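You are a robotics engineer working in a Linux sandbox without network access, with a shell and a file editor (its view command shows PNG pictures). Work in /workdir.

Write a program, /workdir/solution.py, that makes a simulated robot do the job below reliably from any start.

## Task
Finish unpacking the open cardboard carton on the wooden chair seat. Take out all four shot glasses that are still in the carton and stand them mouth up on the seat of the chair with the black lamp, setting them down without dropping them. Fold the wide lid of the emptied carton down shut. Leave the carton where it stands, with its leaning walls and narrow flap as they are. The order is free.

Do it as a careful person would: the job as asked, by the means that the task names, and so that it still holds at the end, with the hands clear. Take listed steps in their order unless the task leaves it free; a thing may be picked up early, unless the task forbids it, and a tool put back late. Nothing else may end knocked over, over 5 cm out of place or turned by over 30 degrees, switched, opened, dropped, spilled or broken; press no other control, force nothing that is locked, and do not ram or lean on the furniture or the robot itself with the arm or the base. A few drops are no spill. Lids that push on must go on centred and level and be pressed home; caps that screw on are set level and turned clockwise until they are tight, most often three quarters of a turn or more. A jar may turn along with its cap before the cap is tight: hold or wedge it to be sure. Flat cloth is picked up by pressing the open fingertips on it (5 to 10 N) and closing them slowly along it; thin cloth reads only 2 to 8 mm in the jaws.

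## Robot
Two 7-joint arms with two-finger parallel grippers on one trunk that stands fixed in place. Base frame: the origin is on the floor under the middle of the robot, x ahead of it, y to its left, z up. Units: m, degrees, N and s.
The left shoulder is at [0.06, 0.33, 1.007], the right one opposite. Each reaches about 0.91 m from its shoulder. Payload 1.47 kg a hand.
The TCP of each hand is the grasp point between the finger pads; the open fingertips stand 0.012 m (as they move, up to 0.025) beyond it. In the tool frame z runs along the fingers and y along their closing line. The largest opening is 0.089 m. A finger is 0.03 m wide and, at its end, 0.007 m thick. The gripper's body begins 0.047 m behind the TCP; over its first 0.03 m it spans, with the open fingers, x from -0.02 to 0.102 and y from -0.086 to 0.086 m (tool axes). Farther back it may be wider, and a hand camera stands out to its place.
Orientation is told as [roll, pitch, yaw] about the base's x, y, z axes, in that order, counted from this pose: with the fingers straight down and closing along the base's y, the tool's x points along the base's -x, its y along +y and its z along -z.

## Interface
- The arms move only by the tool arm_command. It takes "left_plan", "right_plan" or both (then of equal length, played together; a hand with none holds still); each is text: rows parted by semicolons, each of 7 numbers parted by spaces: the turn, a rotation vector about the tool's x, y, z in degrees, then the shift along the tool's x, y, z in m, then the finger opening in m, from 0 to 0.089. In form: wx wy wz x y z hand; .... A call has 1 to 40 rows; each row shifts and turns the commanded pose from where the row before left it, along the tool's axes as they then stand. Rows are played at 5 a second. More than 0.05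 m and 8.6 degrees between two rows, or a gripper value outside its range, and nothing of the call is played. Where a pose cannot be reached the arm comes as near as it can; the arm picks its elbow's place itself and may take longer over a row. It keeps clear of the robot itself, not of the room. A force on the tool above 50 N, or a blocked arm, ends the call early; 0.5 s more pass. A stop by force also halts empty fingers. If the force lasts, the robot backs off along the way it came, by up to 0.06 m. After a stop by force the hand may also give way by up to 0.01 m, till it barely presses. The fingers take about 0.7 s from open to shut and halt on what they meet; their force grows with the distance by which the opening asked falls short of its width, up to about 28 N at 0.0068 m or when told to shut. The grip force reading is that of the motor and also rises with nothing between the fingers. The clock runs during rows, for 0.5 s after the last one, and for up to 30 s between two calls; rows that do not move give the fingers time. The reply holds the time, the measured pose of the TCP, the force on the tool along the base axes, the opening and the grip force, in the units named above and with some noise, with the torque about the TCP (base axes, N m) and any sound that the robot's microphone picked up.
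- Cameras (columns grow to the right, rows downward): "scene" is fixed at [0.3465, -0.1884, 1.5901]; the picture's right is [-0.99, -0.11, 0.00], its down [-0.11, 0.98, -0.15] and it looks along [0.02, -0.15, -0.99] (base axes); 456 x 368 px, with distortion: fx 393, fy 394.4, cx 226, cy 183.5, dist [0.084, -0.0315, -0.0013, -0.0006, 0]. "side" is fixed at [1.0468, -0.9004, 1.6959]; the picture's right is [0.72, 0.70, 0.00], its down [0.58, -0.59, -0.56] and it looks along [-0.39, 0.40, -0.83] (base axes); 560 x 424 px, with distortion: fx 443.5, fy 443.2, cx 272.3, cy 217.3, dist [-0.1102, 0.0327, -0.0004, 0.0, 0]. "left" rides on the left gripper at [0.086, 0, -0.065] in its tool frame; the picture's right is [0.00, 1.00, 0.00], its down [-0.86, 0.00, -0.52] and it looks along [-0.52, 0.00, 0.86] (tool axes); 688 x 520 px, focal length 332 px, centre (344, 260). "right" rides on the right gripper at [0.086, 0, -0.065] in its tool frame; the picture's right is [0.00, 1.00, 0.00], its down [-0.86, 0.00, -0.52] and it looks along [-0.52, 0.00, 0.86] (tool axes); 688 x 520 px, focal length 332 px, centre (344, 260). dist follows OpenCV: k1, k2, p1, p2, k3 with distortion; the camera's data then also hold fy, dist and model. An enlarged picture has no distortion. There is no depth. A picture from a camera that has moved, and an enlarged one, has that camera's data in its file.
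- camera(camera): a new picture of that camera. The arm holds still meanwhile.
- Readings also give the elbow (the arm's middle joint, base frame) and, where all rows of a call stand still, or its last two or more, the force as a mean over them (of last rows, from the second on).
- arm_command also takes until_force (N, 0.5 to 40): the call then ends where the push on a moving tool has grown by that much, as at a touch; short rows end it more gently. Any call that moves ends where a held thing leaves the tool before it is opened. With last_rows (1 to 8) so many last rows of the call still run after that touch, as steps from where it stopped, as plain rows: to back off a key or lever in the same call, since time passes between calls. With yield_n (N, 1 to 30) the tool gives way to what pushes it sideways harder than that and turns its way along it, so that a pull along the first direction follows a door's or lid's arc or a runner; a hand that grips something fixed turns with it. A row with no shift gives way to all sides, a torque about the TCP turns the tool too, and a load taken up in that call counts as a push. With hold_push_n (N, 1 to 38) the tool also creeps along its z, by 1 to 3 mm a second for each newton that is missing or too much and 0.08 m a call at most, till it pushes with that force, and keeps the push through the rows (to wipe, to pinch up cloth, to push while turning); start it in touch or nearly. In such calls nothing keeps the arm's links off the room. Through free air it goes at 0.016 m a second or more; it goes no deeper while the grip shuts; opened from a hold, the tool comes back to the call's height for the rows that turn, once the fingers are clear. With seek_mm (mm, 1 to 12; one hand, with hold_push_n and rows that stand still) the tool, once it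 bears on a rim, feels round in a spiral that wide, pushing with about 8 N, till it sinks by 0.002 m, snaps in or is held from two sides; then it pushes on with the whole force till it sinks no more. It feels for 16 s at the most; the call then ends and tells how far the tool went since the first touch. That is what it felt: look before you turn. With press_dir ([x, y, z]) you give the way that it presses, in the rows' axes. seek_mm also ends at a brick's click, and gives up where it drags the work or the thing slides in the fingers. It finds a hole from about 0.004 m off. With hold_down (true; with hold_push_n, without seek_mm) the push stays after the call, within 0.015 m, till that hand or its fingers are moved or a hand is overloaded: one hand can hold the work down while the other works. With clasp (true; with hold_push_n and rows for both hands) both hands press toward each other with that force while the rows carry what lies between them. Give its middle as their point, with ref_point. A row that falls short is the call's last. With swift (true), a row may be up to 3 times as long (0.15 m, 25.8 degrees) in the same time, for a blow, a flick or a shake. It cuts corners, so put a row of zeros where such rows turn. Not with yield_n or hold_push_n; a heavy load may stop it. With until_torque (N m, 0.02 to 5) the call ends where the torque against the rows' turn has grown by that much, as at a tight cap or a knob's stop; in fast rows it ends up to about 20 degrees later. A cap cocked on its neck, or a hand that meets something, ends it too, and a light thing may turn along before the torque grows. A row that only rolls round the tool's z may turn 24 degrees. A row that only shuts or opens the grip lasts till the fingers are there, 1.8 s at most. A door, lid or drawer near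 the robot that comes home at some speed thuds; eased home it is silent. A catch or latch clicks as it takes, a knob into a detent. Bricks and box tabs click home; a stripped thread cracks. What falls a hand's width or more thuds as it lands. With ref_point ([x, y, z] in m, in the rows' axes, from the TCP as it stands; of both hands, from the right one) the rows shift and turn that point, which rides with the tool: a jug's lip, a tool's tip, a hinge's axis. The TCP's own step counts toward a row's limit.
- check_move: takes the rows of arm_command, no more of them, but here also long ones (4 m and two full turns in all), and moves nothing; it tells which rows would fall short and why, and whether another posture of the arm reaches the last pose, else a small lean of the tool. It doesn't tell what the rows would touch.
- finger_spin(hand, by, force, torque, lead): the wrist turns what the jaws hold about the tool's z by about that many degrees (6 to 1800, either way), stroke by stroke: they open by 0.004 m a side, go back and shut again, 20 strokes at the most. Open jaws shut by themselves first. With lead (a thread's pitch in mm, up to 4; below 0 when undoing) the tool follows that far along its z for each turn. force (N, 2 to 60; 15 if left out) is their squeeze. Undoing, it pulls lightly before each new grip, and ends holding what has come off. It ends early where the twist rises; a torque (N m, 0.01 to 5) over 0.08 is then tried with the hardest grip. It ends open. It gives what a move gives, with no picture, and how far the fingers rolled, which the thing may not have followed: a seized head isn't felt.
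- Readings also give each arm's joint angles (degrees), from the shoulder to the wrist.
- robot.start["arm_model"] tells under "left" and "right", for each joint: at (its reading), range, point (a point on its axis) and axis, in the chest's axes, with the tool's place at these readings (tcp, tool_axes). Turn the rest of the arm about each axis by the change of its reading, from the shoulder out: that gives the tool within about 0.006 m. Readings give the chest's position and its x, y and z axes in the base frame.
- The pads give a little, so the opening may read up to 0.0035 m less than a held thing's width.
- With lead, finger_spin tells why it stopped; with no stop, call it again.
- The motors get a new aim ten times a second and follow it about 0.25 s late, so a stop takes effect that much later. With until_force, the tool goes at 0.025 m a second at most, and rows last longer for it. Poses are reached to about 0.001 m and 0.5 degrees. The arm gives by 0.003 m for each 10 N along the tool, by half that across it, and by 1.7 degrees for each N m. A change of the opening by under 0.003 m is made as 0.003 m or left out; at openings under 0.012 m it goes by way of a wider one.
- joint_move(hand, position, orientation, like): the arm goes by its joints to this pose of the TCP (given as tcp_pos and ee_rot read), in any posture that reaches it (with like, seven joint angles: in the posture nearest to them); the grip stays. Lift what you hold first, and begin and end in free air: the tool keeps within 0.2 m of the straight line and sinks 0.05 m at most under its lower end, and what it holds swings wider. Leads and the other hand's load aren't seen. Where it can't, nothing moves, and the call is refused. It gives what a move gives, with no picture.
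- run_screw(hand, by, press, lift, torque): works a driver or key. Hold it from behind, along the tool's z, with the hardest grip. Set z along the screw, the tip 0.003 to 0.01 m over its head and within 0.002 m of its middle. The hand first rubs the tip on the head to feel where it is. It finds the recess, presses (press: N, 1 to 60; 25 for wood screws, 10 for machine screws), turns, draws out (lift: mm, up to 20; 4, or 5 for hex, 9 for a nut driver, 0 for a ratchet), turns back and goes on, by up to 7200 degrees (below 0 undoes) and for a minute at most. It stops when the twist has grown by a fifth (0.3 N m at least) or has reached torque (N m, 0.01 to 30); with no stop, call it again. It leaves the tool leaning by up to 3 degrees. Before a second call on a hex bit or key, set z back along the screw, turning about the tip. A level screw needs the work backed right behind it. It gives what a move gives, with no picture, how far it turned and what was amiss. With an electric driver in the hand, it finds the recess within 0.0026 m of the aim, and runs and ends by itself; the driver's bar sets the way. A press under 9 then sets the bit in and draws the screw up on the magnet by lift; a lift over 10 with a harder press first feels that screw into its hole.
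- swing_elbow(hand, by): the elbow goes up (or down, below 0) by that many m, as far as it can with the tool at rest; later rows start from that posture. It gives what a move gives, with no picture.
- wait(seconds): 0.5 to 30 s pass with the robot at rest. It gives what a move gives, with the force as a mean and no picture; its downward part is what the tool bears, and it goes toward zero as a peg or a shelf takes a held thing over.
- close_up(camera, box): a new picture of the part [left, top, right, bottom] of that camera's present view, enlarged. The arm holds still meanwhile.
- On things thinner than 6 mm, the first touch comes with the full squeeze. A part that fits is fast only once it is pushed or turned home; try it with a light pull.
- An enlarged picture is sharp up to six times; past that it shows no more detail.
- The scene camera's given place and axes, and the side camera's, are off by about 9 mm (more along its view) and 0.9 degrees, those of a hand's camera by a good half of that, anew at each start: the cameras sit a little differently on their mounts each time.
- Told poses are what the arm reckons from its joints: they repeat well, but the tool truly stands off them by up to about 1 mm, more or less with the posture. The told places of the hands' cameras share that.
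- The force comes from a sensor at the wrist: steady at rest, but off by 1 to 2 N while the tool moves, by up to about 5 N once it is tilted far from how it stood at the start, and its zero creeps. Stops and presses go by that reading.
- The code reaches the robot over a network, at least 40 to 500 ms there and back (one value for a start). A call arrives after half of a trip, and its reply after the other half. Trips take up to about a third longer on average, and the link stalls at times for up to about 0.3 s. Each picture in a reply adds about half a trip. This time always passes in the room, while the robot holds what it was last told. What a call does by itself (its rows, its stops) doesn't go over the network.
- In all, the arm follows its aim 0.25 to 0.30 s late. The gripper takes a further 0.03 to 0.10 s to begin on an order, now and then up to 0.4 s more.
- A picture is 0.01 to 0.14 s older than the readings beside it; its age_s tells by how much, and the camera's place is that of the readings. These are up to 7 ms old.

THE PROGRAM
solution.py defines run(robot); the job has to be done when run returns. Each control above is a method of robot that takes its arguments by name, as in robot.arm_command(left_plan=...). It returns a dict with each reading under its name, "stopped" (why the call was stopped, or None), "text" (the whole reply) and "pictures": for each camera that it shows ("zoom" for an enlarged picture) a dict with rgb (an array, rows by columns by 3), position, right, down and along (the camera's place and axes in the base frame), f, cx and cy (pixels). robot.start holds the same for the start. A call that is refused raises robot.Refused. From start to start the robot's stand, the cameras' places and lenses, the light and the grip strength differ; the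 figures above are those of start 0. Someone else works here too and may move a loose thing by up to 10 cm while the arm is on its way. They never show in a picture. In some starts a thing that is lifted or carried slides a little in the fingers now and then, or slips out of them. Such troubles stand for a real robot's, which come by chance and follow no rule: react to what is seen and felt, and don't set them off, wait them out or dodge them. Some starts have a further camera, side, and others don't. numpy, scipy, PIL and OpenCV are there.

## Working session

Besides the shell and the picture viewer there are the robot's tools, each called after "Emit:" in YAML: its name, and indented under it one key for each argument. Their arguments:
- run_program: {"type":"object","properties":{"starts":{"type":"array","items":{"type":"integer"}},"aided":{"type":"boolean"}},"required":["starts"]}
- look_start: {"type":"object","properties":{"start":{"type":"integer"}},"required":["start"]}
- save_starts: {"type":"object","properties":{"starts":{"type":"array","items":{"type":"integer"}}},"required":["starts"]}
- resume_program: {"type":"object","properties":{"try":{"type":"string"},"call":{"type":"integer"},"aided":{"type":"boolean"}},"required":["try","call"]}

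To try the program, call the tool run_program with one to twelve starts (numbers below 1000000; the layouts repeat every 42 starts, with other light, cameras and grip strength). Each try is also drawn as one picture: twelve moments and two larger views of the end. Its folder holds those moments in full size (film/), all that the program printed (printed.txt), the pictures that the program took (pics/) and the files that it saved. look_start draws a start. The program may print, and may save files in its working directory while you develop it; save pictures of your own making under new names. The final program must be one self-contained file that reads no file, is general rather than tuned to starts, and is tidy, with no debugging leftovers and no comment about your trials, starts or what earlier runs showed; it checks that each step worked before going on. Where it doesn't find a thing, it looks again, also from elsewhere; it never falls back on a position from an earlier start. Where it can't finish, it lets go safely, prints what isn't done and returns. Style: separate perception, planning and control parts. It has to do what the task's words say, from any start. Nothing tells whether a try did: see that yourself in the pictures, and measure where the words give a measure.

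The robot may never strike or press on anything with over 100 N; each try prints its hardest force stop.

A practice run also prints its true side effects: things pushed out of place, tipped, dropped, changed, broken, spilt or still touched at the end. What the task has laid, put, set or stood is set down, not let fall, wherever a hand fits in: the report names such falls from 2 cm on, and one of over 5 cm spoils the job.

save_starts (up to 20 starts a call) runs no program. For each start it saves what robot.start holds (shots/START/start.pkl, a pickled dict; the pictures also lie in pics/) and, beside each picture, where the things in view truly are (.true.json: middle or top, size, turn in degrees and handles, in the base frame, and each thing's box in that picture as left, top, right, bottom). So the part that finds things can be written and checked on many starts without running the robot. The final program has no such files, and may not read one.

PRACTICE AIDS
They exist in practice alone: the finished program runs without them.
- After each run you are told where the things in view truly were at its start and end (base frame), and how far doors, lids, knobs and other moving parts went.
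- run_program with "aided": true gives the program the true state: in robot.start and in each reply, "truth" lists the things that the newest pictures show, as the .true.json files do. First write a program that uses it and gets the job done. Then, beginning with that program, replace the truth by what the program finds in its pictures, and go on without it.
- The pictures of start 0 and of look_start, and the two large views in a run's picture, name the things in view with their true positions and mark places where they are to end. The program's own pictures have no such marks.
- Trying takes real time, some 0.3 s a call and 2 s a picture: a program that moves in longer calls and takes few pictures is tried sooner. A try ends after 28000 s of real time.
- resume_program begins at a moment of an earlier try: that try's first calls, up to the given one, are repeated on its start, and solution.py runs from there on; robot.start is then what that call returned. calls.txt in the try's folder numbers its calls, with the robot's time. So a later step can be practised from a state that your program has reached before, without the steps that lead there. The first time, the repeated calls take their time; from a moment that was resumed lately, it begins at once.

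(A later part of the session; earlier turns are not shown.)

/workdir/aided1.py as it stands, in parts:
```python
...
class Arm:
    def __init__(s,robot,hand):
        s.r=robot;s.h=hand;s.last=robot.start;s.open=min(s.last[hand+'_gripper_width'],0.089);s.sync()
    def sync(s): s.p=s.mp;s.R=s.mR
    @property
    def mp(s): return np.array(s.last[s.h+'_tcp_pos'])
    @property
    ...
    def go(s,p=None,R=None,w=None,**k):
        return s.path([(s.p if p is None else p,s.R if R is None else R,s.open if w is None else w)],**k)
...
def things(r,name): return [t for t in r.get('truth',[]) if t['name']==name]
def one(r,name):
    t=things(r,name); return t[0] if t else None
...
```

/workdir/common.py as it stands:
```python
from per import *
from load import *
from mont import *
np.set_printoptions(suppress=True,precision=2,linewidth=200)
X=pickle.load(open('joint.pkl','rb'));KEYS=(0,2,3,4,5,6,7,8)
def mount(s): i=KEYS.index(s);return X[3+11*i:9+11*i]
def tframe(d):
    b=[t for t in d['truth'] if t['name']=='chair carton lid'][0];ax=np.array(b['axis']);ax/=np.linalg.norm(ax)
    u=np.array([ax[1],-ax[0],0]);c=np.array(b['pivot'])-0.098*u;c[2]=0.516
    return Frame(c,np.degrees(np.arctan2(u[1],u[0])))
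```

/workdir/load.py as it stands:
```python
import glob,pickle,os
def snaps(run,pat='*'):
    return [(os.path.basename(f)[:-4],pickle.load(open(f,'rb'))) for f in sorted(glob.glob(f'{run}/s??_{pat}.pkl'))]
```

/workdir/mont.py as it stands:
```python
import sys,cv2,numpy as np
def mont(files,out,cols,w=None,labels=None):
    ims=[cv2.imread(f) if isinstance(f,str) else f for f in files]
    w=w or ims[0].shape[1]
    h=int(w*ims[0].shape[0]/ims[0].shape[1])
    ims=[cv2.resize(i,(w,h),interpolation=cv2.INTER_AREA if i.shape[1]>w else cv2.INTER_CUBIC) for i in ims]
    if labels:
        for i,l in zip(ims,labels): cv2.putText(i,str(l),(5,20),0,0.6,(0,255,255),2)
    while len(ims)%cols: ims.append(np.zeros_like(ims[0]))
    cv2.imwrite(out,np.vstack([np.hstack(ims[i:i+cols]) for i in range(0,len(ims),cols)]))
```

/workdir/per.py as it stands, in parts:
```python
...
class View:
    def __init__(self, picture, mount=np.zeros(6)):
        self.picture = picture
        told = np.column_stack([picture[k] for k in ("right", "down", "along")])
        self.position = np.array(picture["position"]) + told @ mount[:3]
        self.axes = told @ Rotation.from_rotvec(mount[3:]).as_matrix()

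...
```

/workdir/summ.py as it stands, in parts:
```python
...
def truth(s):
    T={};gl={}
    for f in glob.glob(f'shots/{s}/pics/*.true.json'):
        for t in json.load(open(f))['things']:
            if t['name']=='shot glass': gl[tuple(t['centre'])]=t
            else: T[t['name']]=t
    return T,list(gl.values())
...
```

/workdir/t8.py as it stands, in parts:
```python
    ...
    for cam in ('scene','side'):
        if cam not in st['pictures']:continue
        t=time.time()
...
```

View /workdir/view/a.png

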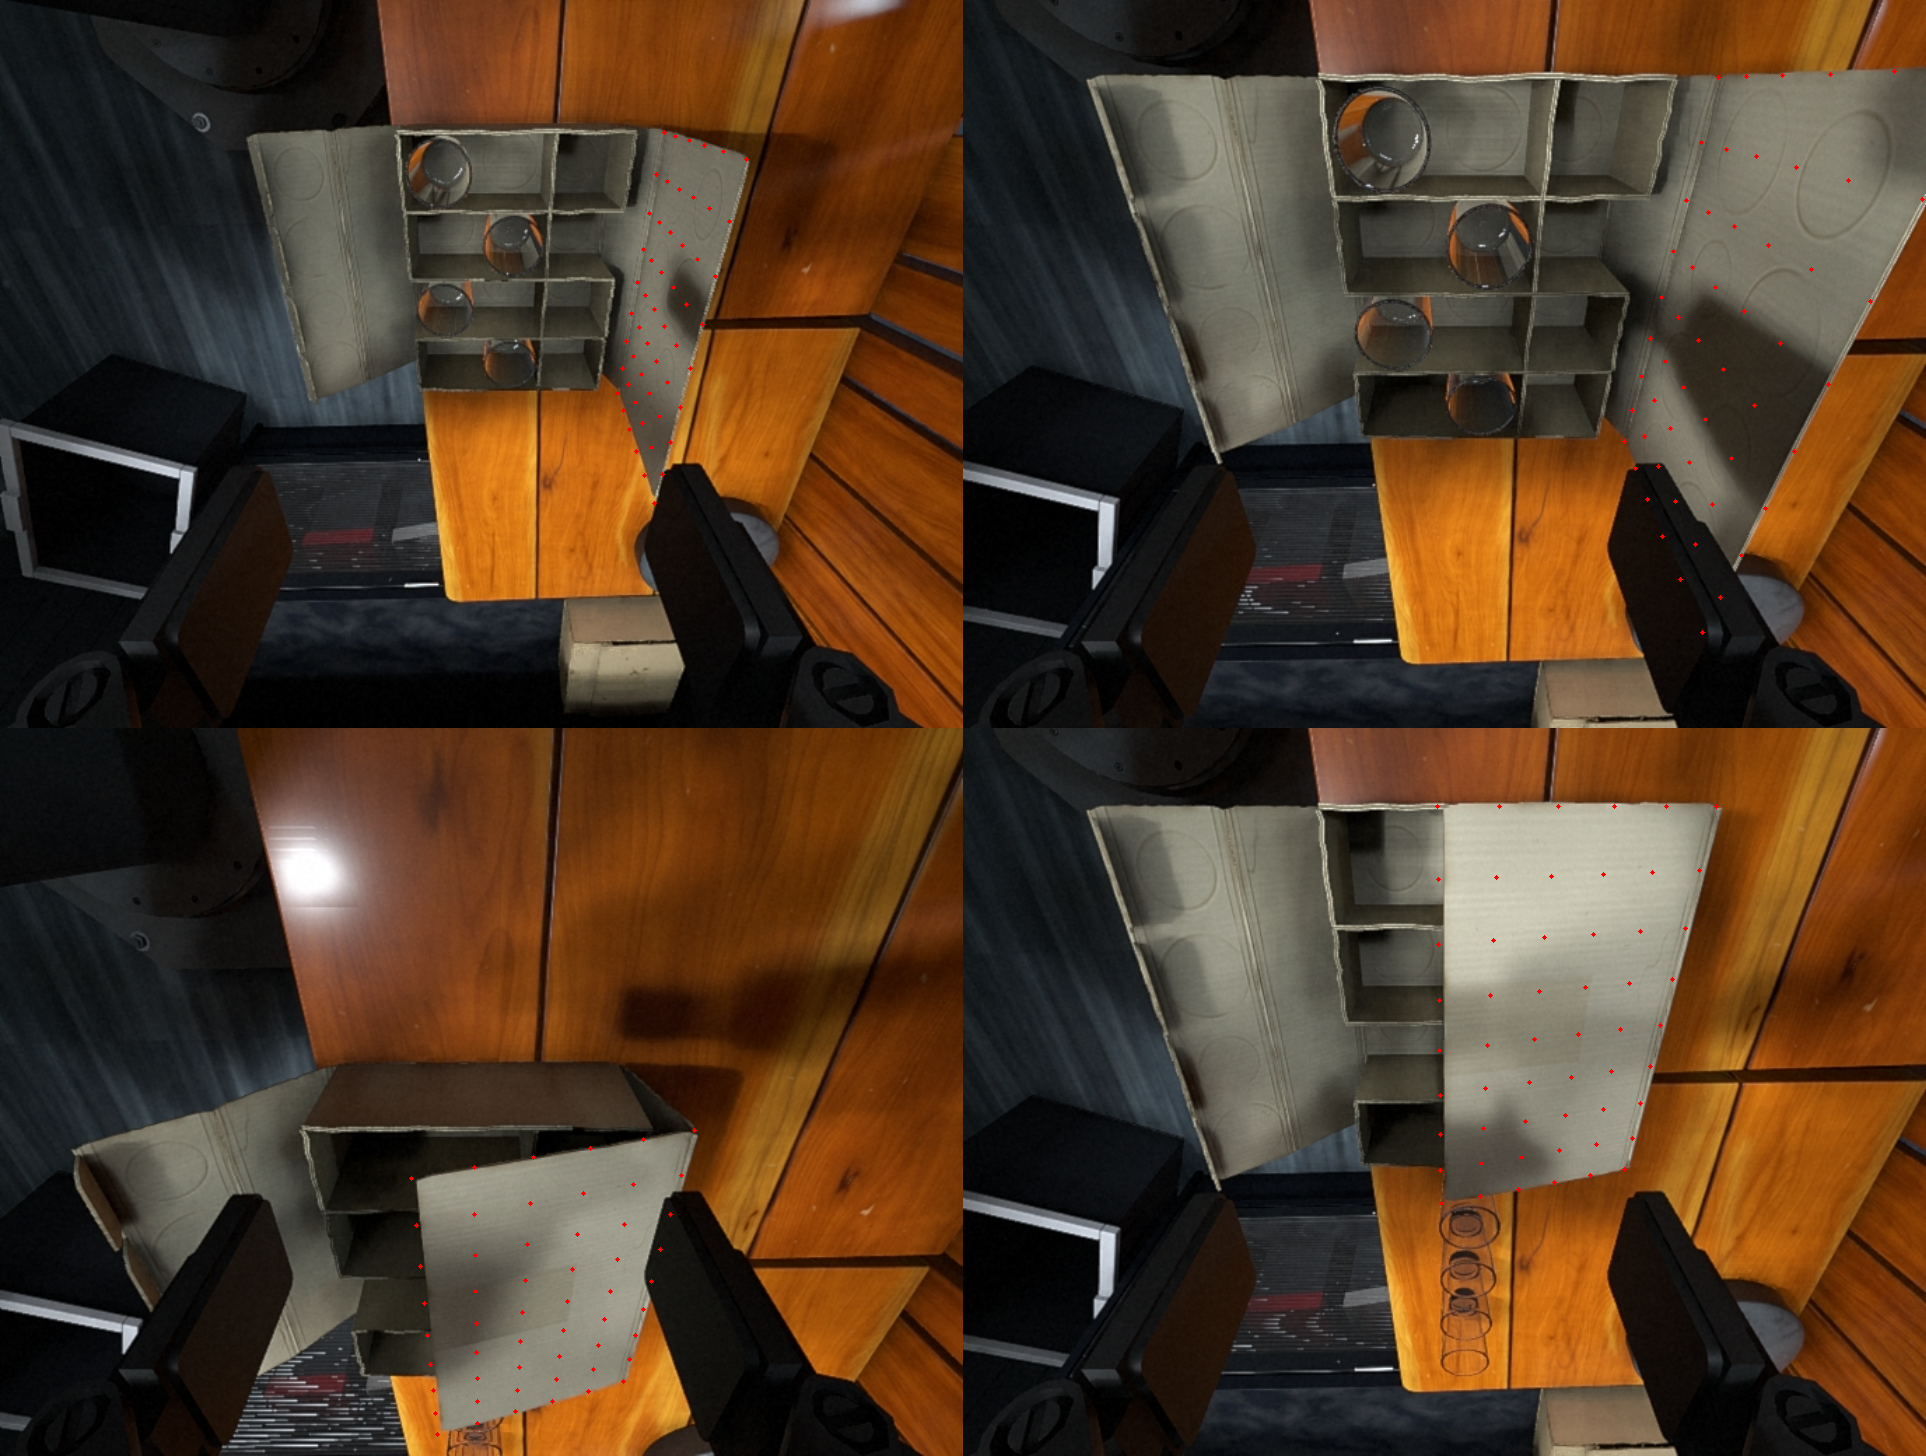

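```bash
cd /workdir && cat > sol.py <<'EOF'
"""Unpack four shot glasses onto the chair with the lamp and fold the carton's lid shut.

Lengths are in metres and angles in degrees. The carton's frame has its origin in the middle of
the carton at the height of the glasses' rims; u runs along the channels toward the lid, v across.
"""
import cv2
import numpy as np
from scipy.optimize import least_squares
from scipy.spatial.transform import Rotation

# The robot.
UP = np.array([0.0, 0.0, 1.0])
FINGERS_DOWN = np.diag([-1.0, 1.0, -1.0])
SHOULDERS = {"left": np.array([0.06, 0.33]), "right": np.array([0.06, -0.33])}
REACH = 0.657                                   # level reach of a hand that points down at a seat
WIDE_OPEN = 0.089
HAND_CAMERA = np.array([0.086, 0.0, -0.065])
FINGERTIPS = np.array([[-0.0502, 0.023, 0.1039], [0.0502, 0.023, 0.1039]])  # open, in camera axes

# The things.
USUAL_SEAT_HEIGHT = 0.45                        # only starts the search; the height is measured
GLASS_COUNT, GLASS_WIDTH, RIM_RADIUS = 4, 0.045, 0.0222
CARTON_HEIGHT, HALF_WIDTH = 0.066, 0.103
FRONT, CROSS, BACK = -0.078, 0.0265, 0.0795     # the dividers that run across the carton
MIDDLE = -0.027                                 # where both fingers fit beside a glass
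HINGE, LID_LENGTH, LID_SHUT = (0.098, 0.002), 0.125, 14.0


class Trouble(Exception):
    """A step did not work."""


class Frame:
    """A level frame with the axes u, v and z."""

    def __init__(self, origin, yaw=0.0):
        self.origin, self.yaw = np.array(origin, float), float(yaw)
        self.axes = Rotation.from_euler("z", yaw, degrees=True).as_matrix()
        self.u, self.v = self.axes[:, 0], self.axes[:, 1]

    def point(self, u, v, z=0.0):
        return self.origin + np.stack(np.broadcast_arrays(u, v, z), -1) @ self.axes.T

    def local(self, points):
        return (points - self.origin) @ self.axes

    def at(self, u, v, z=0.0):
        return Frame(self.point(u, v, z), self.yaw)


def apart(a, b):
    """The level distance between points."""
    return np.linalg.norm(a[..., :2] - b[..., :2], axis=-1)


# ------------------------------------------------------------------------------------------------
# Perception
# ------------------------------------------------------------------------------------------------

class View:
    """A picture with its camera; mount is the camera's shift and turn from where it is told."""

    def __init__(self, picture, mount=np.zeros(6), on_hand=True):
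        self.picture, self.on_hand = picture, on_hand
        told = np.column_stack([picture[name] for name in ("right", "down", "along")])
        self.position = np.array(picture["position"]) + told @ mount[:3]
        self.axes = told @ Rotation.from_rotvec(mount[3:]).as_matrix()

    def project(self, points):
        picture = self.picture
        x, y, depth = np.moveaxis((points - self.position) @ self.axes, -1, 0)
        x, y = x / np.maximum(depth, 1e-3), y / np.maximum(depth, 1e-3)
        r = np.minimum(x * x + y * y, 1.5)
        k1, k2, p1, p2, k3 = picture.get("dist", np.zeros(5))
        gain = 1 + r * (k1 + r * (k2 + r * k3))
        x, y = (x * gain + 2 * p1 * x * y + p2 * (r + 2 * x * x),
                y * gain + 2 * p2 * x * y + p1 * (r + 2 * y * y))
        return (picture["f"] * x + picture["cx"] - 0.5,
                picture.get("fy", picture["f"]) * y + picture["cy"] - 0.5)

    def fingertips(self):
        """The points where the camera's told place puts the open fingertips."""
        told = View(self.picture)
        return told.position + FINGERTIPS @ told.axes.T

    def sample(self, points):
        """The colours at an array of points, and which of them the camera sees."""
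        x, y = (np.clip(c, -9, 9999).astype(np.float32) for c in self.project(points))
        rgb = self.picture["rgb"].astype(np.float32)
        seen = (x >= 0) & (y >= 0) & (x <= rgb.shape[1] - 1) & (y <= rgb.shape[0] - 1)
        if self.on_hand:
            columns, rows = self.project(self.fingertips())
            below, outward = y - rows.mean(), np.abs(x - columns.mean()) - np.ptp(columns) / 2
            seen &= (below < -8) | (outward < -45) | (outward > 25 + 0.9 * below)
        colours = cv2.remap(rgb, x, y, cv2.INTER_CUBIC, borderMode=cv2.BORDER_REPLICATE)
        return np.maximum(colours, 0), seen


class TopView:
    """A view redrawn on the level plane of a frame, in square cells along its u and v."""

    def __init__(self, view, frame, half, cell):
        self.frame, self.cell = frame, cell
        self.middle = np.round(np.broadcast_to(half, 2) / cell).astype(int)
        self.u, self.v = np.meshgrid(*(np.arange(-n, n + 1) * cell for n in self.middle), indexing="ij")
        self.points = frame.point(self.u, self.v)
        self.rgb, self.seen = view.sample(self.points)

    def within(self, half):
        half_u, half_v = np.broadcast_to(half, 2)
        return (np.abs(self.u) <= half_u) & (np.abs(self.v) <= half_v)

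    def blur(self, image, sigma):
        return cv2.GaussianBlur(image.astype(np.float32), (0, 0), sigma / self.cell)

    def valleys(self, image, sigma, faint):
        """The second derivatives of an image, scaled so that any clear dark line counts as 1."""
        smooth = self.blur(image, sigma)
        uu, uv, vv = (cv2.Sobel(smooth, cv2.CV_32F, dv, du, scale=(sigma / self.cell) ** 2 / 4)
                      for du, dv in ((2, 0), (1, 1), (0, 2)))
        size = np.sqrt(uu ** 2 + 2 * uv ** 2 + vv ** 2 + faint ** 2)
        return [part / size * self.seen for part in (uu, uv, vv)]

    def gather(self, image, pattern, weights=1.0):
        """The mean of an image over a pattern of points, with the pattern laid on every cell."""
        reach = int(np.abs(pattern).max() / self.cell) + 2
        place = pattern / self.cell + reach
        corner = np.floor(place).astype(int)
        kernel = np.zeros((2 * reach + 1,) * 2, np.float32)
        for step in ((0, 0), (0, 1), (1, 0), (1, 1)):
            share = np.prod(1 - np.abs(place - corner - step), axis=1)
            np.add.at(kernel, tuple((corner + step).T), share * weights / len(pattern))
        return cv2.filter2D(image.astype(np.float32), -1, kernel, borderType=cv2.BORDER_CONSTANT)

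    def trace(self, valleys, pattern, normals):
        """How well lines follow a pattern of points with these normals, for every cell."""
        nu, nv = normals.T
        return sum(self.gather(part, pattern, weights)
                   for part, weights in zip(valleys, (nu * nu, 2 * nu * nv, nv * nv)))

    def peak(self, score, allowed):
        """The best allowed score and its point, finer than a cell."""
        i, j = np.unravel_index(np.argmax(np.where(allowed, score, -np.inf)), score.shape)
        near = np.pad(score, 1, "edge")[i:i + 3, j:j + 3]
        shift = [np.clip(0.5 * (a - c) / min(a - 2 * b + c, -1e-9), -0.5, 0.5)
                 for a, b, c in (near[:, 1], near[1])]
        return float(score[i, j]), self.frame.point(*((np.array([i, j]) + shift - self.middle) * self.cell))


def brightness(rgb):
    return np.log(rgb.mean(-1) + 10)


def wood(rgb):
    return np.clip(((rgb[..., 0] - rgb[..., 1]) / (rgb.sum(-1) + 40) - 0.07) / 0.06, 0, 1)


def cardboard(rgb):
    warmth = (rgb[..., 0] - rgb[..., 2]) / (rgb.sum(-1) + 20)
    return (1 - wood(rgb)) * np.clip((warmth + 0.02) / 0.05, 0, 1)


def patch(u0, u1, v0, v1):
    return np.mgrid[u0:u1:0.005, v0:v1:0.005].reshape(2, -1).T


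def circle(count):
    turn = np.linspace(0, 2 * np.pi, count, endpoint=False)
    return np.column_stack([np.cos(turn), np.sin(turn)])


def turned(pattern, turn):
    return pattern @ Frame(np.zeros(3), turn).axes[:2, :2].T


def divider_pattern():
    """Points on the upper edges of the carton's dividers, and their normals."""
    along = [(u, v, 0, 1) for v in np.linspace(-HALF_WIDTH, HALF_WIDTH, 5) for u in np.arange(FRONT, BACK, 0.001)]
    across = [(u, v, 1, 0) for u, step in ((FRONT, 0.002), (CROSS, 0.0005), (BACK, 0.002))
              for v in np.arange(-HALF_WIDTH, HALF_WIDTH, step)]
    return np.hsplit(np.array(along + across), 2)


def spot_carton(view, around, half):
    """Search for the carton at any turn, by its dividers and its colour on the wood."""
    top = TopView(view, around, np.add(half, 0.2), 0.003)
    colours = top.blur(top.rgb, 0.003)
    card, seat = cardboard(colours) * top.seen, wood(colours) * top.seen
    ridges = [part * (1 - seat) for part in top.valleys(-brightness(top.rgb), 0.003, 0.03)]
    lines, normals = divider_pattern()
    body = patch(-0.16, 0.08, -0.095, 0.1)
    surround = np.vstack([patch(-0.04, 0.2, -0.15, -0.12), patch(-0.04, 0.2, 0.125, 0.155),
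                          patch(0.15, 0.2, -0.12, 0.125)])
    found = []
    for turn in range(-180, 180, 4):
        score = (top.trace(ridges, turned(lines, turn), turned(normals, turn))
                 + 0.5 * top.gather(card, turned(body, turn)) + 0.5 * top.gather(seat, turned(surround, turn)))
        found.append((*top.peak(score, top.within(half)), turn))
    score, centre, turn = max(found, key=lambda fit: fit[0])
    return score, Frame(centre, around.yaw + turn)


def fit_carton(view, guess, slack=0.012, turn_slack=3.0):
    """Fit the dividers closely near a guess. Gives the carton's frame, or None."""
    top = TopView(view, guess, np.add((0.09, 0.115), slack), 0.001)
    ridges = top.valleys(-brightness(top.rgb), 0.0018, 0.03)
    lines, normals = divider_pattern()
    score, centre, turn = max(((*top.peak(top.trace(ridges, turned(lines, turn), turned(normals, turn)),
                                          top.within(slack)), turn)
                               for turn in np.arange(-turn_slack, turn_slack + 0.1, 0.5)), key=lambda fit: fit[0])
    carton = Frame(centre, guess.yaw + turn)
    in_sight = view.sample(carton.point(*lines.T)[None])[1].mean()
    return carton if in_sight > 0.25 and score > 0.55 * in_sight else None


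def find_carton(view, guess):
    """The carton in a hand's picture, also if it is no longer where it was. Gives None if unseen."""
    return fit_carton(view, spot_carton(view, guess, 0.15)[1], turn_slack=4.0)


def find_rims(view, around, half):
    """The middles of the rims of upright glasses on the plane of a frame, clearest first."""
    top = TopView(view, around, np.add(half, RIM_RADIUS + 0.005), 0.0005)
    tint = np.log(top.rgb[..., 0] + 10) - 0.8 * np.log(top.rgb[..., 2] + 10)
    valleys, ring = top.valleys(tint, 0.0008, 0.008), circle(240)
    score = np.max([top.trace(valleys, ring * RIM_RADIUS * size, ring) for size in np.linspace(0.955, 1.045, 7)], 0)
    rims, allowed = [], top.within(half)
    while allowed.any():
        clearness, rim = top.peak(score, allowed)
        if clearness < 0.52:
            break
        rims.append(rim)
        allowed &= apart(top.points, rim) > 0.04
    return rims


def find_fingertips(views):
    """The pixels of both open fingertips: they stay dark while the background changes."""
    bright = np.max([view.picture["rgb"].max(-1) for view in views], 0).astype(np.float32)
    tips, zoom = [], 4
    for guess in np.transpose(views[0].project(views[0].fingertips())):
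        left, top = np.round(guess).astype(int) - (60, 35)
        window = cv2.resize(bright[top:top + 105, left:left + 120], None, fx=zoom, fy=zoom)
        dark = window < np.sqrt(np.prod(np.percentile(window, (8, 65)) + 1))
        _, labels, stats, _ = cv2.connectedComponentsWithStats(dark.astype(np.uint8))
        finger = labels == 1 + np.argmax(stats[1:, cv2.CC_STAT_AREA])
        row = np.argmax(finger.sum(1) > 10 * zoom)
        columns = np.flatnonzero(finger[row + 2 * zoom])
        if row == 0 or not 17 * zoom < len(columns) < 30 * zoom:
            return None
        tips.append((left + (columns.mean() + 0.5) / zoom - 0.5, top + row / zoom - 0.5))
    return np.array(tips)


def calibrate(views, carton, tips):
    """Fit the hand camera's mount and the rims' height to the glasses and the fingertips.

    Gives both, or None where the views do not agree.
    """
    glasses, sightings = [], []
    for view in views:
        for rim in find_rims(view, carton, (0.09, 0.1)):
            if all(apart(rim, glass) > 0.015 for glass in glasses):
                glasses.append(rim)
            index = np.argmin([apart(rim, glass) for glass in glasses])
            sightings.append((view.picture, index, np.array(view.project(rim))))
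    if len(sightings) - len(glasses) < 2 * (len(views) - 1):
        return None

    def misfit(values):
        mount, height, places = values[:6], values[6], values[7:].reshape(-1, 2)
        errors = [np.array(View(picture, mount).project(np.append(places[index], height))) - pixel
                  for picture, index, pixel in sightings]
        if tips is not None:
            errors += list(2 * (np.transpose(View(views[0].picture, mount).project(views[0].fingertips())) - tips))
        return np.concatenate(errors + [mount[:3] / 0.004, mount[3:] / 0.007])

    start = np.concatenate([np.zeros(6), carton.origin[2:], np.array(glasses)[:, :2].ravel()])
    fit = least_squares(misfit, start, x_scale=0.001, loss="soft_l1")
    return (fit.x[:6], fit.x[6]) if np.abs(fit.fun[:-6]).max() < 3.5 else None


def find_lamp(views, carton):
    """The lamp's foot: a dark grey disc with wood around it, near the carton. None if unseen."""
    tops = [TopView(view, carton.at(0.1, 0, 0.015 - CARTON_HEIGHT), (0.45, 0.75), 0.005) for view in views]
    top = tops[0]
    seat = np.max([wood(each.rgb) * each.seen for each in tops], 0)
    grey = np.max([(1 - cardboard(each.rgb)) * (each.rgb.mean(-1) < 140) * each.seen for each in tops], 0) * (1 - seat)
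    seen = np.any([each.seen for each in tops], 0)
    disc = np.vstack([circle(40) * radius for radius in (0.02, 0.04, 0.055, 0.065)])
    ring = np.vstack([circle(90) * radius for radius in (0.1, 0.11, 0.12)])
    score = (top.gather(grey, disc) / np.maximum(top.gather(seen, disc), 0.4)
             * top.gather(seat, ring) / np.maximum(top.gather(seen, ring), 0.5))
    score, lamp = top.peak(score, apart(top.points, carton.origin) > 0.2)
    return lamp if score > 0.5 else None


def map_seat(views, carton, lamp):
    """The points of the seat that the lamp stands on, and how far each lies from its edges."""
    side = np.sign(carton.local(lamp)[1])
    frame = Frame(np.append(lamp[:2], carton.origin[2] - CARTON_HEIGHT), carton.yaw)
    tops = [TopView(view, frame, (0.5, 0.6), 0.002) for view in views]
    top = tops[0]
    seat = np.max([wood(each.blur(each.rgb, 0.002)) * each.seen for each in tops], 0) > 0.5

    # The gap to the next chair is a dark line from front to back, level with the lamp.
    line = np.column_stack([np.linspace(-0.05, 0.05, 100), np.zeros(100)])
    allowed = (np.abs(top.u) < 0.02) & (-side * top.v > 0.13)
    gaps = []
    for each in tops:
        valleys = [part * seat for part in each.valleys(np.log(each.rgb[..., 0] + 10), 0.004, 0.15)]
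        gaps += [(*top.peak(top.trace(valleys, turned(line, turn), turned(np.array([[0, 1]]), turn)), allowed), turn)
                 for turn in range(-30, 31, 2)]
    score, place, turn = max(gaps, key=lambda gap: gap[0])
    if score > 0.6:
        seat &= side * Frame(place, frame.yaw + turn).local(top.points)[..., 1] > 0.005

    _, labels = cv2.connectedComponents(seat.astype(np.uint8), connectivity=4)
    beside_lamp = labels[seat & (apart(top.points, lamp) < 0.16)]
    if not len(beside_lamp):
        return None
    seat = labels == np.bincount(beside_lamp).argmax()
    margin = cv2.distanceTransform(seat.astype(np.uint8), cv2.DIST_L2, cv2.DIST_MASK_PRECISE) * top.cell
    return top.points[seat], margin[seat]


def lid_point(carton, angle, radius, v=0.0):
    """A point in the plane of the lid, when the lid stands at this angle over the level."""
    angle = np.radians(angle)
    return carton.point(HINGE[0] - radius * np.cos(angle), v, HINGE[1] + radius * np.sin(angle))


def find_lid(view, carton):
    """The angle of the lid over the level, from its free edge and its sides. None if unseen."""
    angles = np.arange(LID_SHUT - 8, 125, 0.5)[:, None]
    across, outward = np.linspace(-0.1, 0.1, 40), np.linspace(0.04, LID_LENGTH - 0.005, 20)

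    def contrast(outline):
        (inner, seen), (outer, _) = (view.sample(outline(grow)) for grow in (-0.003, 0.003))
        step = np.abs(np.log(inner + 10) - np.log(outer + 10)).max(-1)
        return (np.tanh(step / 0.3) * (1 - wood(inner)) * seen).mean(1)

    sides = sum(contrast(lambda grow: lid_point(carton, angles, outward, side * (HALF_WIDTH + 0.001 + grow)))
                for side in (-1, 1)) / 2
    score = sides * contrast(lambda grow: lid_point(carton, angles, LID_LENGTH + grow, across))
    return float(angles[np.argmax(score), 0]) if score.max() > 0.45 else None


# ------------------------------------------------------------------------------------------------
# Planning
# ------------------------------------------------------------------------------------------------

GRASP, CARRY, SKIM = -0.004, 0.074, 0.011       # heights of the TCP over the rims
BESIDE_CARTON = HALF_WIDTH + 0.058

# Where the hand's camera looks from: back from the carton's middle, over the rims, tilted down.
HIGH_VIEW, CLOSE_VIEW, STEEP_VIEW = (0.13, 0.34, 0), (0.10, 0.24, 0), (0.0, 0.25, 30)
SEAT_VIEW, STEEP_SEAT_VIEW = (-0.11, 0.29, 0), (-0.15, 0.24, 12)


def hand_axes(carton, side, tilt=0.0):
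    """Fingers down, closing along the channels, with the camera facing the lamp's side."""
    turn = Rotation.from_euler("z", carton.yaw + 90 * side, degrees=True).as_matrix()
    return turn @ FINGERS_DOWN @ Rotation.from_euler("y", tilt, degrees=True).as_matrix()


def viewpoint(carton, side, place):
    back, height, tilt = place
    axes = hand_axes(carton, side, tilt)
    return carton.point(MIDDLE, -side * back, height) - axes @ HAND_CAMERA, axes


def in_carton(carton, glass):
    u, v, _ = carton.local(glass)
    return FRONT - 0.02 < u < BACK and abs(v) < HALF_WIDTH


def in_the_way(carton, points, glass, slack=0.0):
    """Whether a glass stands where the hand would be, with another glass at these points."""
    offset = np.abs(carton.local(points) - carton.local(glass))
    return (offset[..., 0] < 0.085 - slack) & (offset[..., 1] < 0.06 - slack)


def choose_spot(seat, carton, lamp, shoulder, taken, count):
    """Lay out count free spots on the seat near the carton, and give the farthest one."""
    points, margin = seat
    u, v, _ = carton.local(points).T
    from_lamp = apart(points, lamp)
    free = ((margin > 0.057) & (apart(points, shoulder) < REACH) & (from_lamp > 0.16)
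            & (np.abs(v) > np.where(u < 0, BESIDE_CARTON, BESIDE_CARTON + 0.055)))
    for glass in taken:
        free &= ~in_the_way(carton, points, glass, slack=0.006)
    cost = np.abs(v) + 3 * np.abs(u - MIDDLE) + 10 * np.maximum(0.25 - from_lamp, 0)
    spot = None
    while count > 0 and free.any():
        spot = points[np.argmin(np.where(free, cost, np.inf))]
        free &= ~in_the_way(carton, points, spot)
        count -= 1
    return spot


def carry_path(carton, start, spot, standing):
    """Leave the carton sideways, clear of the lid, and skim over the seat where it is free."""
    (u0, v0, _), (u1, v1, _) = carton.local(start), carton.local(spot)
    lane, edge = min(u1, 0.0), np.sign(v1) * BESIDE_CARTON
    track = carton.point(*np.vstack([np.linspace((lane, edge), (lane, v1), 40),
                                     np.linspace((lane, v1), (u1, v1), 20)]).T)
    blocked = any(in_the_way(carton, track, glass, slack=0.008).any() for glass in standing)
    height = CARRY if blocked else SKIM
    return [carton.point(*place) for place in (
        (u0, v0, CARRY), (lane, edge, CARRY), (lane, edge, height), (lane, v1, height),
        (u1, v1, height), (u1, v1, SKIM))]


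def lid_push(carton, angle):
    """Where the TCP stands when the shut fingertips just touch the lid's back at this angle."""
    normal = np.sin(np.radians(angle)) * carton.u + np.cos(np.radians(angle)) * UP
    return lid_point(carton, angle, LID_LENGTH - 0.013) + 0.001 * normal + 0.007 * carton.u + 0.024 * UP


# ------------------------------------------------------------------------------------------------
# Control
# ------------------------------------------------------------------------------------------------

class Arm:
    """One arm, moved by poses in the base frame."""

    def __init__(self, robot, hand):
        self.robot, self.hand = robot, hand
        self.read(robot.start)
        self.aim, self.aim_axes, self.opening = self.position, self.axes, WIDE_OPEN

    def read(self, reply):
        self.position = np.array(reply[self.hand + "_tcp_pos"])
        self.axes = Rotation.from_euler("xyz", reply[self.hand + "_ee_rot"], degrees=True).as_matrix() @ FINGERS_DOWN
        self.width = reply[self.hand + "_gripper_width"]
        self.stopped = reply.get("stopped")

    def holds_glass(self):
        return self.opening == 0 and abs(self.width - GLASS_WIDTH) < 0.008

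    def rows(self, points, axes, step):
        """Rows that lead through the points, turning to the axes on the way to the first."""
        here, now, rows = self.aim, self.aim_axes, []
        for point in points:
            turn = Rotation.from_matrix(now.T @ axes).as_rotvec(degrees=True)
            count = int(np.ceil(max(np.linalg.norm(point - here) / step, np.linalg.norm(turn) / 8) - 1e-6))
            for _ in range(count):
                rows.append([*turn / count, *now.T @ (point - here) / count, self.opening])
                now = now @ Rotation.from_rotvec(turn / count, degrees=True).as_matrix()
            here = point
        return rows or [[0, 0, 0, 0, 0, 0, self.opening]]

    def attempt(self, *points, axes=None, opening=None, step=0.04, **options):
        """Go through the points. Tells whether the hand got to the last one without a stop."""
        axes = self.aim_axes if axes is None else axes
        self.opening = self.opening if opening is None else opening
        goal = points[-1] if points else self.aim
        rows = self.rows(points, axes, step)
        for first in range(0, len(rows), 40):
            plan = ";".join(" ".join(f"{value:.5f}" for value in row) for row in rows[first:first + 40])
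            self.read(self.robot.arm_command(**{self.hand + "_plan": plan}, **options))
            if self.stopped:
                break
        miss, twist = self.position - goal, Rotation.from_matrix(axes.T @ self.axes).as_rotvec()
        arrived = not self.stopped and np.linalg.norm(miss) < 0.004 and np.linalg.norm(twist) < 0.035
        # Rows count from the commanded pose, which isn't told: follow it by the readings.
        share = 0.3 if arrived else 1.0
        self.aim, self.aim_axes = goal + share * miss, axes @ Rotation.from_rotvec(share * twist).as_matrix()
        return arrived

    def move(self, *points, **options):
        if not self.attempt(*points, **options):
            raise Trouble(f"the {self.hand} hand did not get where it should ({self.stopped or 'out of reach'})")

    def jump(self, point, axes):
        """Go to a pose in free air, in a posture that leaves the joints room."""
        angles = Rotation.from_matrix(axes @ FINGERS_DOWN).as_euler("xyz", degrees=True)
        heading = np.degrees(np.arctan2(*(point[:2] - SHOULDERS[self.hand])[::-1]))
        sign = 1 if self.hand == "right" else -1
        posture = [sign * heading, 10, 0, 140, 0, 35, sign * (heading - angles[2]) % 360 - 180]
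        try:
            self.read(self.robot.joint_move(hand=self.hand, position=point.tolist(), orientation=angles.tolist(),
                                            like=[float(angle) for angle in posture]))
            self.aim, self.aim_axes = self.position, self.axes
        except self.robot.Refused:
            self.attempt(point, axes=axes)

    def park(self):
        """Draw the hand back, high and to its own side, out of the way of arm and cameras."""
        rest = np.array([0.28, np.sign(SHOULDERS[self.hand][1]) * 0.4, 0.95])
        self.attempt(np.append(self.aim[:2], max(self.aim[2], 0.9)), rest, opening=WIDE_OPEN)


class Job:
    """The steps of the job, each with its check."""

    def __init__(self, robot):
        self.robot = robot
        self.arms = {hand: Arm(robot, hand) for hand in SHOULDERS}
        self.arm = self.carton = self.lamp = self.side = self.seat = None
        self.mount = np.zeros(6)
        self.packed, self.standing, self.bad_spots = [], [], []
        self.lid_shut = False

    # Looking

    def photograph(self, camera):
        picture = self.robot.camera(camera=camera)["pictures"][camera]
        working = self.arm is not None and camera == self.arm.hand
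        return View(picture, self.mount if working else np.zeros(6), on_hand=camera in self.arms)

    def look(self, point, axes):
        self.arm.move(point, axes=axes, opening=WIDE_OPEN)
        return self.photograph(self.arm.hand)

    def look_from(self, place):
        return self.look(*viewpoint(self.carton, self.side, place))

    def room_views(self):
        """Sets of views of the room: those at hand, then with the arms drawn back, then from the hands."""
        pictures = self.robot.start["pictures"]
        yield {name: View(picture, on_hand=name in self.arms) for name, picture in pictures.items()}
        for arm in self.arms.values():
            arm.park()
        views = {name: self.photograph(name) for name in pictures}
        yield views
        for hand, arm in self.arms.items():
            for offset in (0.3, 0.0):
                arm.attempt(np.array([0.4, np.sign(SHOULDERS[hand][1]) * offset, 1.0]))
                views[hand, offset] = self.photograph(hand)
            arm.park()
        yield views

    def survey(self):
        """Find carton and lamp, bring the nearer hand over the carton and calibrate its camera."""
        room = Frame([0.5, 0.0, USUAL_SEAT_HEIGHT + CARTON_HEIGHT])
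        for stage, views in enumerate(self.room_views()):
            searched = views.values() if stage else [views["scene"]]
            for score, carton in sorted((spot_carton(view, room, (0.35, 0.65)) for view in searched),
                                        key=lambda fit: -fit[0])[:3]:
                lamp = find_lamp(views.values(), carton) if score > 1.15 else None
                if lamp is not None and self.take_stand(carton, lamp):
                    return
        raise Trouble("the carton and the lamp were not found")

    def take_stand(self, carton, lamp):
        """Tells whether the hand's camera confirms the carton and the lamp's seat."""
        self.carton, self.lamp, self.mount = carton, lamp, np.zeros(6)
        self.side = np.sign(carton.local(lamp)[1])
        work = carton.point(0, 0.15 * self.side)
        self.arm, idle = sorted(self.arms.values(), key=lambda arm: apart(work, SHOULDERS[arm.hand]))
        idle.park()
        self.arm.jump(*viewpoint(carton, self.side, HIGH_VIEW))
        for _ in range(3):
            carton = find_carton(self.look_from(HIGH_VIEW), self.carton)
            if carton is None:
                return False
            self.carton = carton
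            views = [self.look_from(place) for place in (STEEP_VIEW, CLOSE_VIEW, HIGH_VIEW, SEAT_VIEW)]
            fit = calibrate(views[:3], carton, find_fingertips(views))
            if fit is not None:
                self.mount, carton.origin[2] = fit
                self.seat = map_seat([View(view.picture, self.mount) for view in views[2:]], carton, lamp)
                return self.seat is not None
        return False

    def locate_carton(self, place):
        """Find the carton anew from this place, or else from higher up. Gives the view."""
        for place in (place, HIGH_VIEW, place):
            view = self.look_from(place)
            carton = find_carton(view, self.carton)
            if carton is not None:
                moved = apart(carton.origin, self.carton.origin) > 0.02
                self.carton = carton
                if not moved:
                    return view
        raise Trouble("the carton is not in sight")

    def count_standing(self, place=SEAT_VIEW):
        """Note the glasses that stand mouth up on the lamp's seat, and where the lamp is now."""
        view = self.look_from(place)
        lamp = find_lamp([view], self.carton)
        if lamp is not None and 0.04 < apart(lamp, self.lamp) < 0.15:
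            self.lamp = lamp
        points, margin = self.seat
        self.standing = [rim for rim in find_rims(view, self.carton.at(0.05, 0.3 * self.side, -0.002), (0.17, 0.19))
                         if margin[np.argmin(apart(points, rim))] > 0.025]

    def count_packed(self, place=CLOSE_VIEW):
        """Note the glasses in the carton, those nearest to the lamp's seat first."""
        view = self.locate_carton(place)
        rims = [rim for rim in find_rims(view, self.carton, (0.1, HALF_WIDTH)) if in_carton(self.carton, rim)]
        self.packed = sorted(rims, key=lambda rim: -self.side * self.carton.local(rim)[1])

    def take_stock(self):
        """Count all glasses, and look again from elsewhere if one is missing."""
        for seat_place, carton_place in ((SEAT_VIEW, CLOSE_VIEW), (STEEP_SEAT_VIEW, STEEP_VIEW)):
            self.count_standing(seat_place)
            self.count_packed(carton_place)
            if len(self.standing) + len(self.packed) >= GLASS_COUNT:
                return

    def look_closely(self, glass):
        """Look at one glass from just over its channel. Gives the middle of its rim."""
        view = self.look(self.carton.point(MIDDLE, self.carton.local(glass)[1], 0.08), hand_axes(self.carton, self.side))
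        carton = fit_carton(view, self.carton, slack=0.008, turn_slack=2.0)
        rims = find_rims(view, self.carton.at(MIDDLE, self.carton.local(glass)[1]), (0.045, 0.012))
        if carton is None or not rims:
            raise Trouble("the glass or the carton is no longer where it was")
        self.carton = carton
        return rims[0]

    # Handling

    def slide_glass(self, glass, distance):
        """Hook one finger into a glass and draw it along its channel, away from the divider."""
        arm, way = self.arm, np.sign(distance) * self.carton.u
        hook = glass + 0.017 * way + 0.002 * UP
        arm.move(hook + 0.035 * UP, axes=hand_axes(self.carton, self.side), opening=0.026)
        arm.move(hook, step=0.01, until_force=3)
        arm.move(opening=0.015)
        arm.attempt(hook + (abs(distance) + 0.004) * way, step=0.004, until_force=3)
        arm.move(arm.aim - 0.004 * way, opening=0.026, step=0.002)
        arm.move(arm.aim + 0.035 * UP, step=0.015)

    def pick(self, glass):
        """Bring a glass to the middle of its channel and take it from outside."""
        for _ in range(3):
            glass = self.look_closely(glass)
            distance = MIDDLE - self.carton.local(glass)[0]
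            if abs(distance) < 0.007:
                break
            self.slide_glass(glass, distance)
        else:
            raise Trouble("the glass does not slide")
        grasp = glass + GRASP * UP
        self.arm.move(grasp + 0.035 * UP, axes=hand_axes(self.carton, self.side), opening=0.06)
        self.arm.move(grasp, step=0.01, until_force=3)
        self.arm.move(opening=0.0)
        if not self.arm.holds_glass():
            raise Trouble("the jaws missed the glass")
        return grasp

    def set_down(self):
        """Lower the held glass till it stands, and let go."""
        floor = np.append(self.arm.aim[:2], self.carton.origin[2] + GRASP - 0.014)
        if self.arm.attempt(floor, step=0.002, until_force=2.5):
            raise Trouble("the glass touched nothing")
        self.arm.move(opening=0.065)

    def unpack_glass(self, glass):
        taken = self.standing + self.bad_spots
        spot = choose_spot(self.seat, self.carton, self.lamp, SHOULDERS[self.arm.hand], taken, len(self.packed))
        if spot is None:
            raise Trouble("no free spot on the seat is within reach")
        grasp = self.pick(glass)
        lifted, *path = carry_path(self.carton, grasp, spot, self.standing)
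        try:
            self.arm.move(lifted, step=0.015)
            self.arm.move(*path, step=0.02)
            if not self.arm.holds_glass():
                raise Trouble("the glass slipped out of the jaws")
            self.set_down()
        except Trouble:
            if self.arm.holds_glass():
                self.bad_spots.append(spot)
                self.arm.attempt(np.append(self.arm.aim[:2], lifted[2]), lifted, step=0.02)
                self.set_down()
            raise

    def withdraw(self):
        """Loosen the jaws and rise straight up, higher than the lid."""
        arm = self.arm
        if arm.opening < 0.026 or arm.holds_glass():
            arm.attempt(opening=0.06 if arm.width > 0.03 else 0.026)
        arm.attempt(np.append(arm.aim[:2], max(arm.aim[2], self.carton.origin[2] + 0.17)), step=0.02)

    def unpack(self):
        for _ in range(3 * GLASS_COUNT):
            self.take_stock()
            if not self.packed:
                return
            try:
                self.unpack_glass(self.packed[0])
            except Trouble as trouble:
                print(f"Trying again: {trouble}.")
            self.withdraw()
        raise Trouble("a glass would not come out")

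    def fold_lid(self, angle):
        """Push the lid shut along its arc with the shut fingertips, easing it home."""
        behind, axes = angle + 10, hand_axes(self.carton, self.side)
        over = np.append(lid_push(self.carton, behind)[:2], self.carton.origin[2] + 0.2)
        view = self.look(over, axes)
        if angle > 70 and fit_carton(view, self.carton, slack=0.006, turn_slack=1.5) is None:
            raise Trouble("the carton is no longer where it was")
        self.arm.move(opening=0.0)
        self.arm.move(lid_push(self.carton, behind), step=0.01)
        arc = [*np.arange(behind, LID_SHUT + 7, -3.0), *np.arange(LID_SHUT + 6.5, LID_SHUT - 0.6, -1.0)]
        self.arm.move(*(lid_push(self.carton, angle) for angle in arc), step=0.01)

    def shut_lid(self):
        for _ in range(4):
            try:
                angle = find_lid(self.locate_carton(HIGH_VIEW), self.carton)
                self.fold_lid(100.0 if angle is None else angle)
            except Trouble as trouble:
                print(f"Trying again: {trouble}.")
            self.withdraw()
            angle = find_lid(self.look_from(HIGH_VIEW), self.carton)
            self.lid_shut = angle is not None and angle < LID_SHUT + 4
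            if self.lid_shut:
                return

    def report(self):
        undone = []
        if len(self.standing) < GLASS_COUNT:
            undone.append(f"only {len(self.standing)} of {GLASS_COUNT} glasses stand on the lamp's chair")
        if not self.lid_shut:
            undone.append("the lid is not shut")
        print(f"Not done: {'; '.join(undone)}." if undone else "Done.")


def run(robot):
    job = Job(robot)
    try:
        job.survey()
        job.unpack()
        job.shut_lid()
    except (Trouble, robot.Refused) as trouble:
        print(f"Giving up: {trouble}.")
        if job.arm is not None:
            job.withdraw()
    job.report()
EOF
cat > t13.py <<'EOF'
from sol import *
from load import *;from summ import *
import time
np.set_printoptions(suppress=True,precision=3,linewidth=200)
for s in range(0,30):
    st=pickle.load(open(f'shots/{s}/start.pkl','rb'))
    T,g=truth(s)
    try:c,u,v=frame(T)
    except: continue
    F=Frame([*c,.516],np.degrees(np.arctan2(u[1],u[0])))
    V={n:View(p,on_hand=n in('left','right')) for n,p in st['pictures'].items()}
    sc,C=spot_carton(V['scene'],Frame([0.5,0,0.516]),(0.35,0.65))
    o=[]
    for names in (list(V),[n for n in V if n!='side'],['scene']):
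        l=find_lamp([V[n] for n in names],C);o.append(None if l is None else F.local(l)[:2])
    print(s,round(sc,2),F.local(C.origin)[:2],round(C.yaw-F.yaw),o,flush=True)
EOF
time python t13.py
```

```text
0 1.59 [ 0.001 -0.001] 1 [array([ 0.256, -0.397]), array([ 0.269, -0.393]), array([ 0.266, -0.395])]
1 1.59 [-0.003 -0.008] 0 [array([ 0.26 , -0.394]), array([ 0.264, -0.391]), array([ 0.261, -0.393])]
2 1.41 [0.007 0.009] 0 [array([ 0.267, -0.39 ]), array([ 0.264, -0.387]), array([ 0.271, -0.37 ])]
3 1.58 [-0.009 -0.009] 1 [array([ 0.267, -0.395]), array([ 0.259, -0.4  ]), array([ 0.258, -0.4  ])]
4 1.73 [0.001 0.006] 0 [array([ 0.276, -0.388]), array([ 0.277, -0.388]), array([ 0.279, -0.389])]
5 1.64 [ 0.007 -0.004] 0 [array([ 0.266, -0.403]), array([ 0.268, -0.405]), array([0.335, 0.427])]
6 1.56 [0.01  0.007] 1 [array([ 0.263, -0.388]), array([ 0.277, -0.394]), array([ 0.27 , -0.391])]
7 1.5 [-0.012  0.019] 0 [array([ 0.268, -0.378]), array([ 0.267, -0.375]), array([ 0.251, -0.368])]
8 1.61 [-0.02  -0.006] 0 [array([ 0.254, -0.399]), array([ 0.255, -0.4  ]), array([0.02 , 0.412])]
9 1.51 [-0.011  0.005] 1 [array([ 0.266, -0.391]), array([ 0.261, -0.392]), array([ 0.26 , -0.391])]
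10 1.69 [-0.003  0.004] 0 [array([ 0.272, -0.395]), array([ 0.263, -0.393]), array([ 0.27 , -0.397])]
11 1.46 [0.005 0.004] 0 [array([ 0.257, -0.394]), array([ 0.259, -0.4  ]), array([ 0.254, -0.393])]
12 1.53 [-0.009 -0.01 ] 1 [array([0.136, 0.415]), array([ 0.264, -0.392]), array([ 0.26 , -0.394])]
13 1.43 [ 0.009 -0.016] 0 [array([ 0.266, -0.409]), array([ 0.264, -0.412]), array([ 0.273, -0.413])]
14 1.48 [0.    0.021] 0 [array([ 0.271, -0.39 ]), array([ 0.27 , -0.389]), array([ 0.261, -0.371])]
15 1.57 [-0.01 -0.  ] -3 [array([ 0.273, -0.401]), array([ 0.256, -0.397]), array([ 0.224, -0.39 ])]
16 1.67 [0.008 0.018] 0 [array([ 0.27 , -0.385]), array([ 0.274, -0.381]), array([ 0.281, -0.375])]
17 1.6 [-0.012  0.015] 0 [array([ 0.261, -0.392]), array([ 0.264, -0.391]), array([ 0.248, -0.381])]
18 1.71 [0.011 0.004] 1 [array([ 0.276, -0.402]), array([ 0.28 , -0.389]), array([ 0.286, -0.388])]
19 1.65 [-0.015  0.027] 0 [array([ 0.255, -0.38 ]), array([ 0.252, -0.373]), array([ 0.243, -0.354])]
20 1.3 [-0.007  0.006] 0 [array([ 0.269, -0.4  ]), array([ 0.255, -0.399]), array([ 0.246, -0.39 ])]
21 1.57 [-0.015 -0.016] 0 [array([ 0.253, -0.399]), array([ 0.253, -0.401]), array([ 0.252, -0.406])]
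22 1.61 [-0.002 -0.016] 0 [array([ 0.269, -0.395]), array([ 0.269, -0.396]), array([ 0.269, -0.401])]
23 1.55 [-0.002 -0.008] 0 [array([ 0.268, -0.397]), array([ 0.267, -0.397]), array([ 0.258, -0.394])]
24 1.64 [-0.006  0.016] 0 [array([ 0.257, -0.387]), array([ 0.257, -0.387]), None]
25 1.68 [0.015 0.013] 0 [array([ 0.271, -0.392]), array([ 0.272, -0.39 ]), array([ 0.278, -0.382])]
26 1.75 [ 0.001 -0.003] 0 [array([ 0.272, -0.401]), array([ 0.27 , -0.402]), array([ 0.267, -0.399])]
27 1.66 [-0.001  0.001] 0 [array([ 0.268, -0.399]), array([ 0.26 , -0.394]), array([ 0.254, -0.395])]
29 1.54 [0.013 0.002] 0 [array([ 0.279, -0.386]), array([ 0.278, -0.387]), array([ 0.28 , -0.388])]
real	1m39.535s
user	1m39.240s
sys	0m0.412s
```

```bash
cd /workdir && cat > t14.py <<'EOF'
from sol import *
import sol
from load import *;from mont import *
from common import tframe,KEYS
import time
np.set_printoptions(suppress=True,precision=1,linewidth=200)
ims=[]
for s in KEYS:
    S=snaps(f'runs/010_start{s}');F=tframe(S[1][1]);F=Frame(F.origin,F.yaw);t=time.time()
    V=[View(S[k][1]) for k in (4,5,1,6)]
    C=find_carton(V[2],Frame(F.origin+[0.05,-0.04,0],F.yaw+10))
    tips=find_fingertips(V);m,z=calibrate(V[:3],C,tips)
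    print(s,F.local(C.origin)*1000,round(C.yaw-F.yaw,1),tips.ravel(),m[:3]*1000,np.degrees(m[3:]),round(z*1000,1),round(time.time()-t,1))
    C.origin[2]=z
    o=[]
    for k in (1,4,5,24,27):
        c=find_carton(View(S[k][1],m),C);o.append((k,None if c is None else (F.local(c.origin)[:2]*1000,round(c.yaw-F.yaw,1))))
    print('   ',o)
    C=find_carton(View(S[5][1],m),C);o=[]
    for k in (7,8,11,12,15,16,19,20,25):
        c=fit_carton(View(S[k][1],m,on_hand=False),C,0.008,2.);o.append(None if c is None else np.r_[F.local(c.origin)[:2]*1000,c.yaw-F.yaw])
    print('   ',*o)
    l=find_lamp([View(S[6][1],m)],C);l2=find_lamp([View(S[23][1],m)],C)
    print('    lamp',l if l is None else F.local(l)*1000,l2 if l2 is None else F.local(l2)*1000,'lid',[find_lid(View(S[k][1],m),C) for k in (1,5,26,27)],'row',[F.local(r)[:2]*1000 for r in find_rims(View(S[23][1],m,on_hand=False),C.at(0.05,-0.3,-0.002),(0.17,0.19))],'empty',find_rims(View(S[24][1],m),C,(0.1,0.103)))
    lamp=F.point(0.265,-0.4,-0.05)
    seat=map_seat([View(S[k][1],m) for k in (1,6)],C,lamp)
    im=np.zeros((300,400,3),'u1');L=F.local(seat[0]);I=np.clip(((L[:,:2]+[0.15,0.6])/0.002).astype(int),0,[299,399]);im[I[:,0],I[:,1]]=np.clip(60+seat[1]*1500,0,255)[:,None]
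    taken=[]
    for n in (4,3,2,1):
        p=choose_spot(seat,C,lamp,SHOULDERS['right'],taken,n);taken.append(p);q=((F.local(p)[:2]+[0.15,0.6])/0.002).astype(int);cv2.circle(im,(int(q[1]),int(q[0])),11,(0,0,255),1)
    print('    spots',*[F.local(p)[:2]*1000 for p in taken]);ims.append(im)
mont(ims,'view/a.png',4)
EOF
time python t14.py
```

```text
0 [-0.8  0.2  0. ] 0.5 [180.9 338.2 502.2 337. ] [ 0.3 -1.4  0.2] [0.  0.2 0.2] 515.4 2.5
    [(1, (array([0.9, 1.4]), 0.5)), (4, (array([-0.2,  1.1]), 0.5)), (5, (array([-0.1,  1. ]), 0.5)), (24, (array([-0.1,  1. ]), 0.5)), (27, None)]
    [-1.   0.8  0.5] [-1.   0.4  0.5] [-0.6  0.3  0.5] [-0.7  0.5  1. ] [0.1 0.4 0.5] [0.  0.3 0.5] [0.3 0.4 0.5] [0.5 0.3 0.5] [-0.3  0.5  0.5]
    lamp None None lid [87.5, None, 14.5, 14.5] row [array([  -6. , -163.7]), array([  -6.2, -224.6]), array([  -5.9, -286.4]), array([  -2.4, -342.4])] empty []
    spots [ -23.5 -340.5] [ -24.1 -280.5] [ -24.6 -220.5] [ -25.1 -160.5]Traceback (most recent call last):
  File "/workdir/t14.py", line 12, in <module>
    tips=find_fingertips(V);m,z=calibrate(V[:3],C,tips)
                                ~~~~~~~~~^^^^^^^^^^^^^^
  File "/workdir/sol.py", line 262, in calibrate
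    for rim in find_rims(view, carton, (0.09, 0.1)):
               ~~~~~~~~~^^^^^^^^^^^^^^^^^^^^^^^^^^^
  File "/workdir/sol.py", line 223, in find_rims
    top = TopView(view, around, np.add(half, RIM_RADIUS + 0.005), 0.0005)
  File "/workdir/sol.py", line 106, in __init__
    self.points = frame.point(self.u, self.v)
                  ^^^^^^^^^^^
AttributeError: 'NoneType' object has no attribute 'point'

real	0m17.612s
user	0m17.576s
sys	0m0.192s
```

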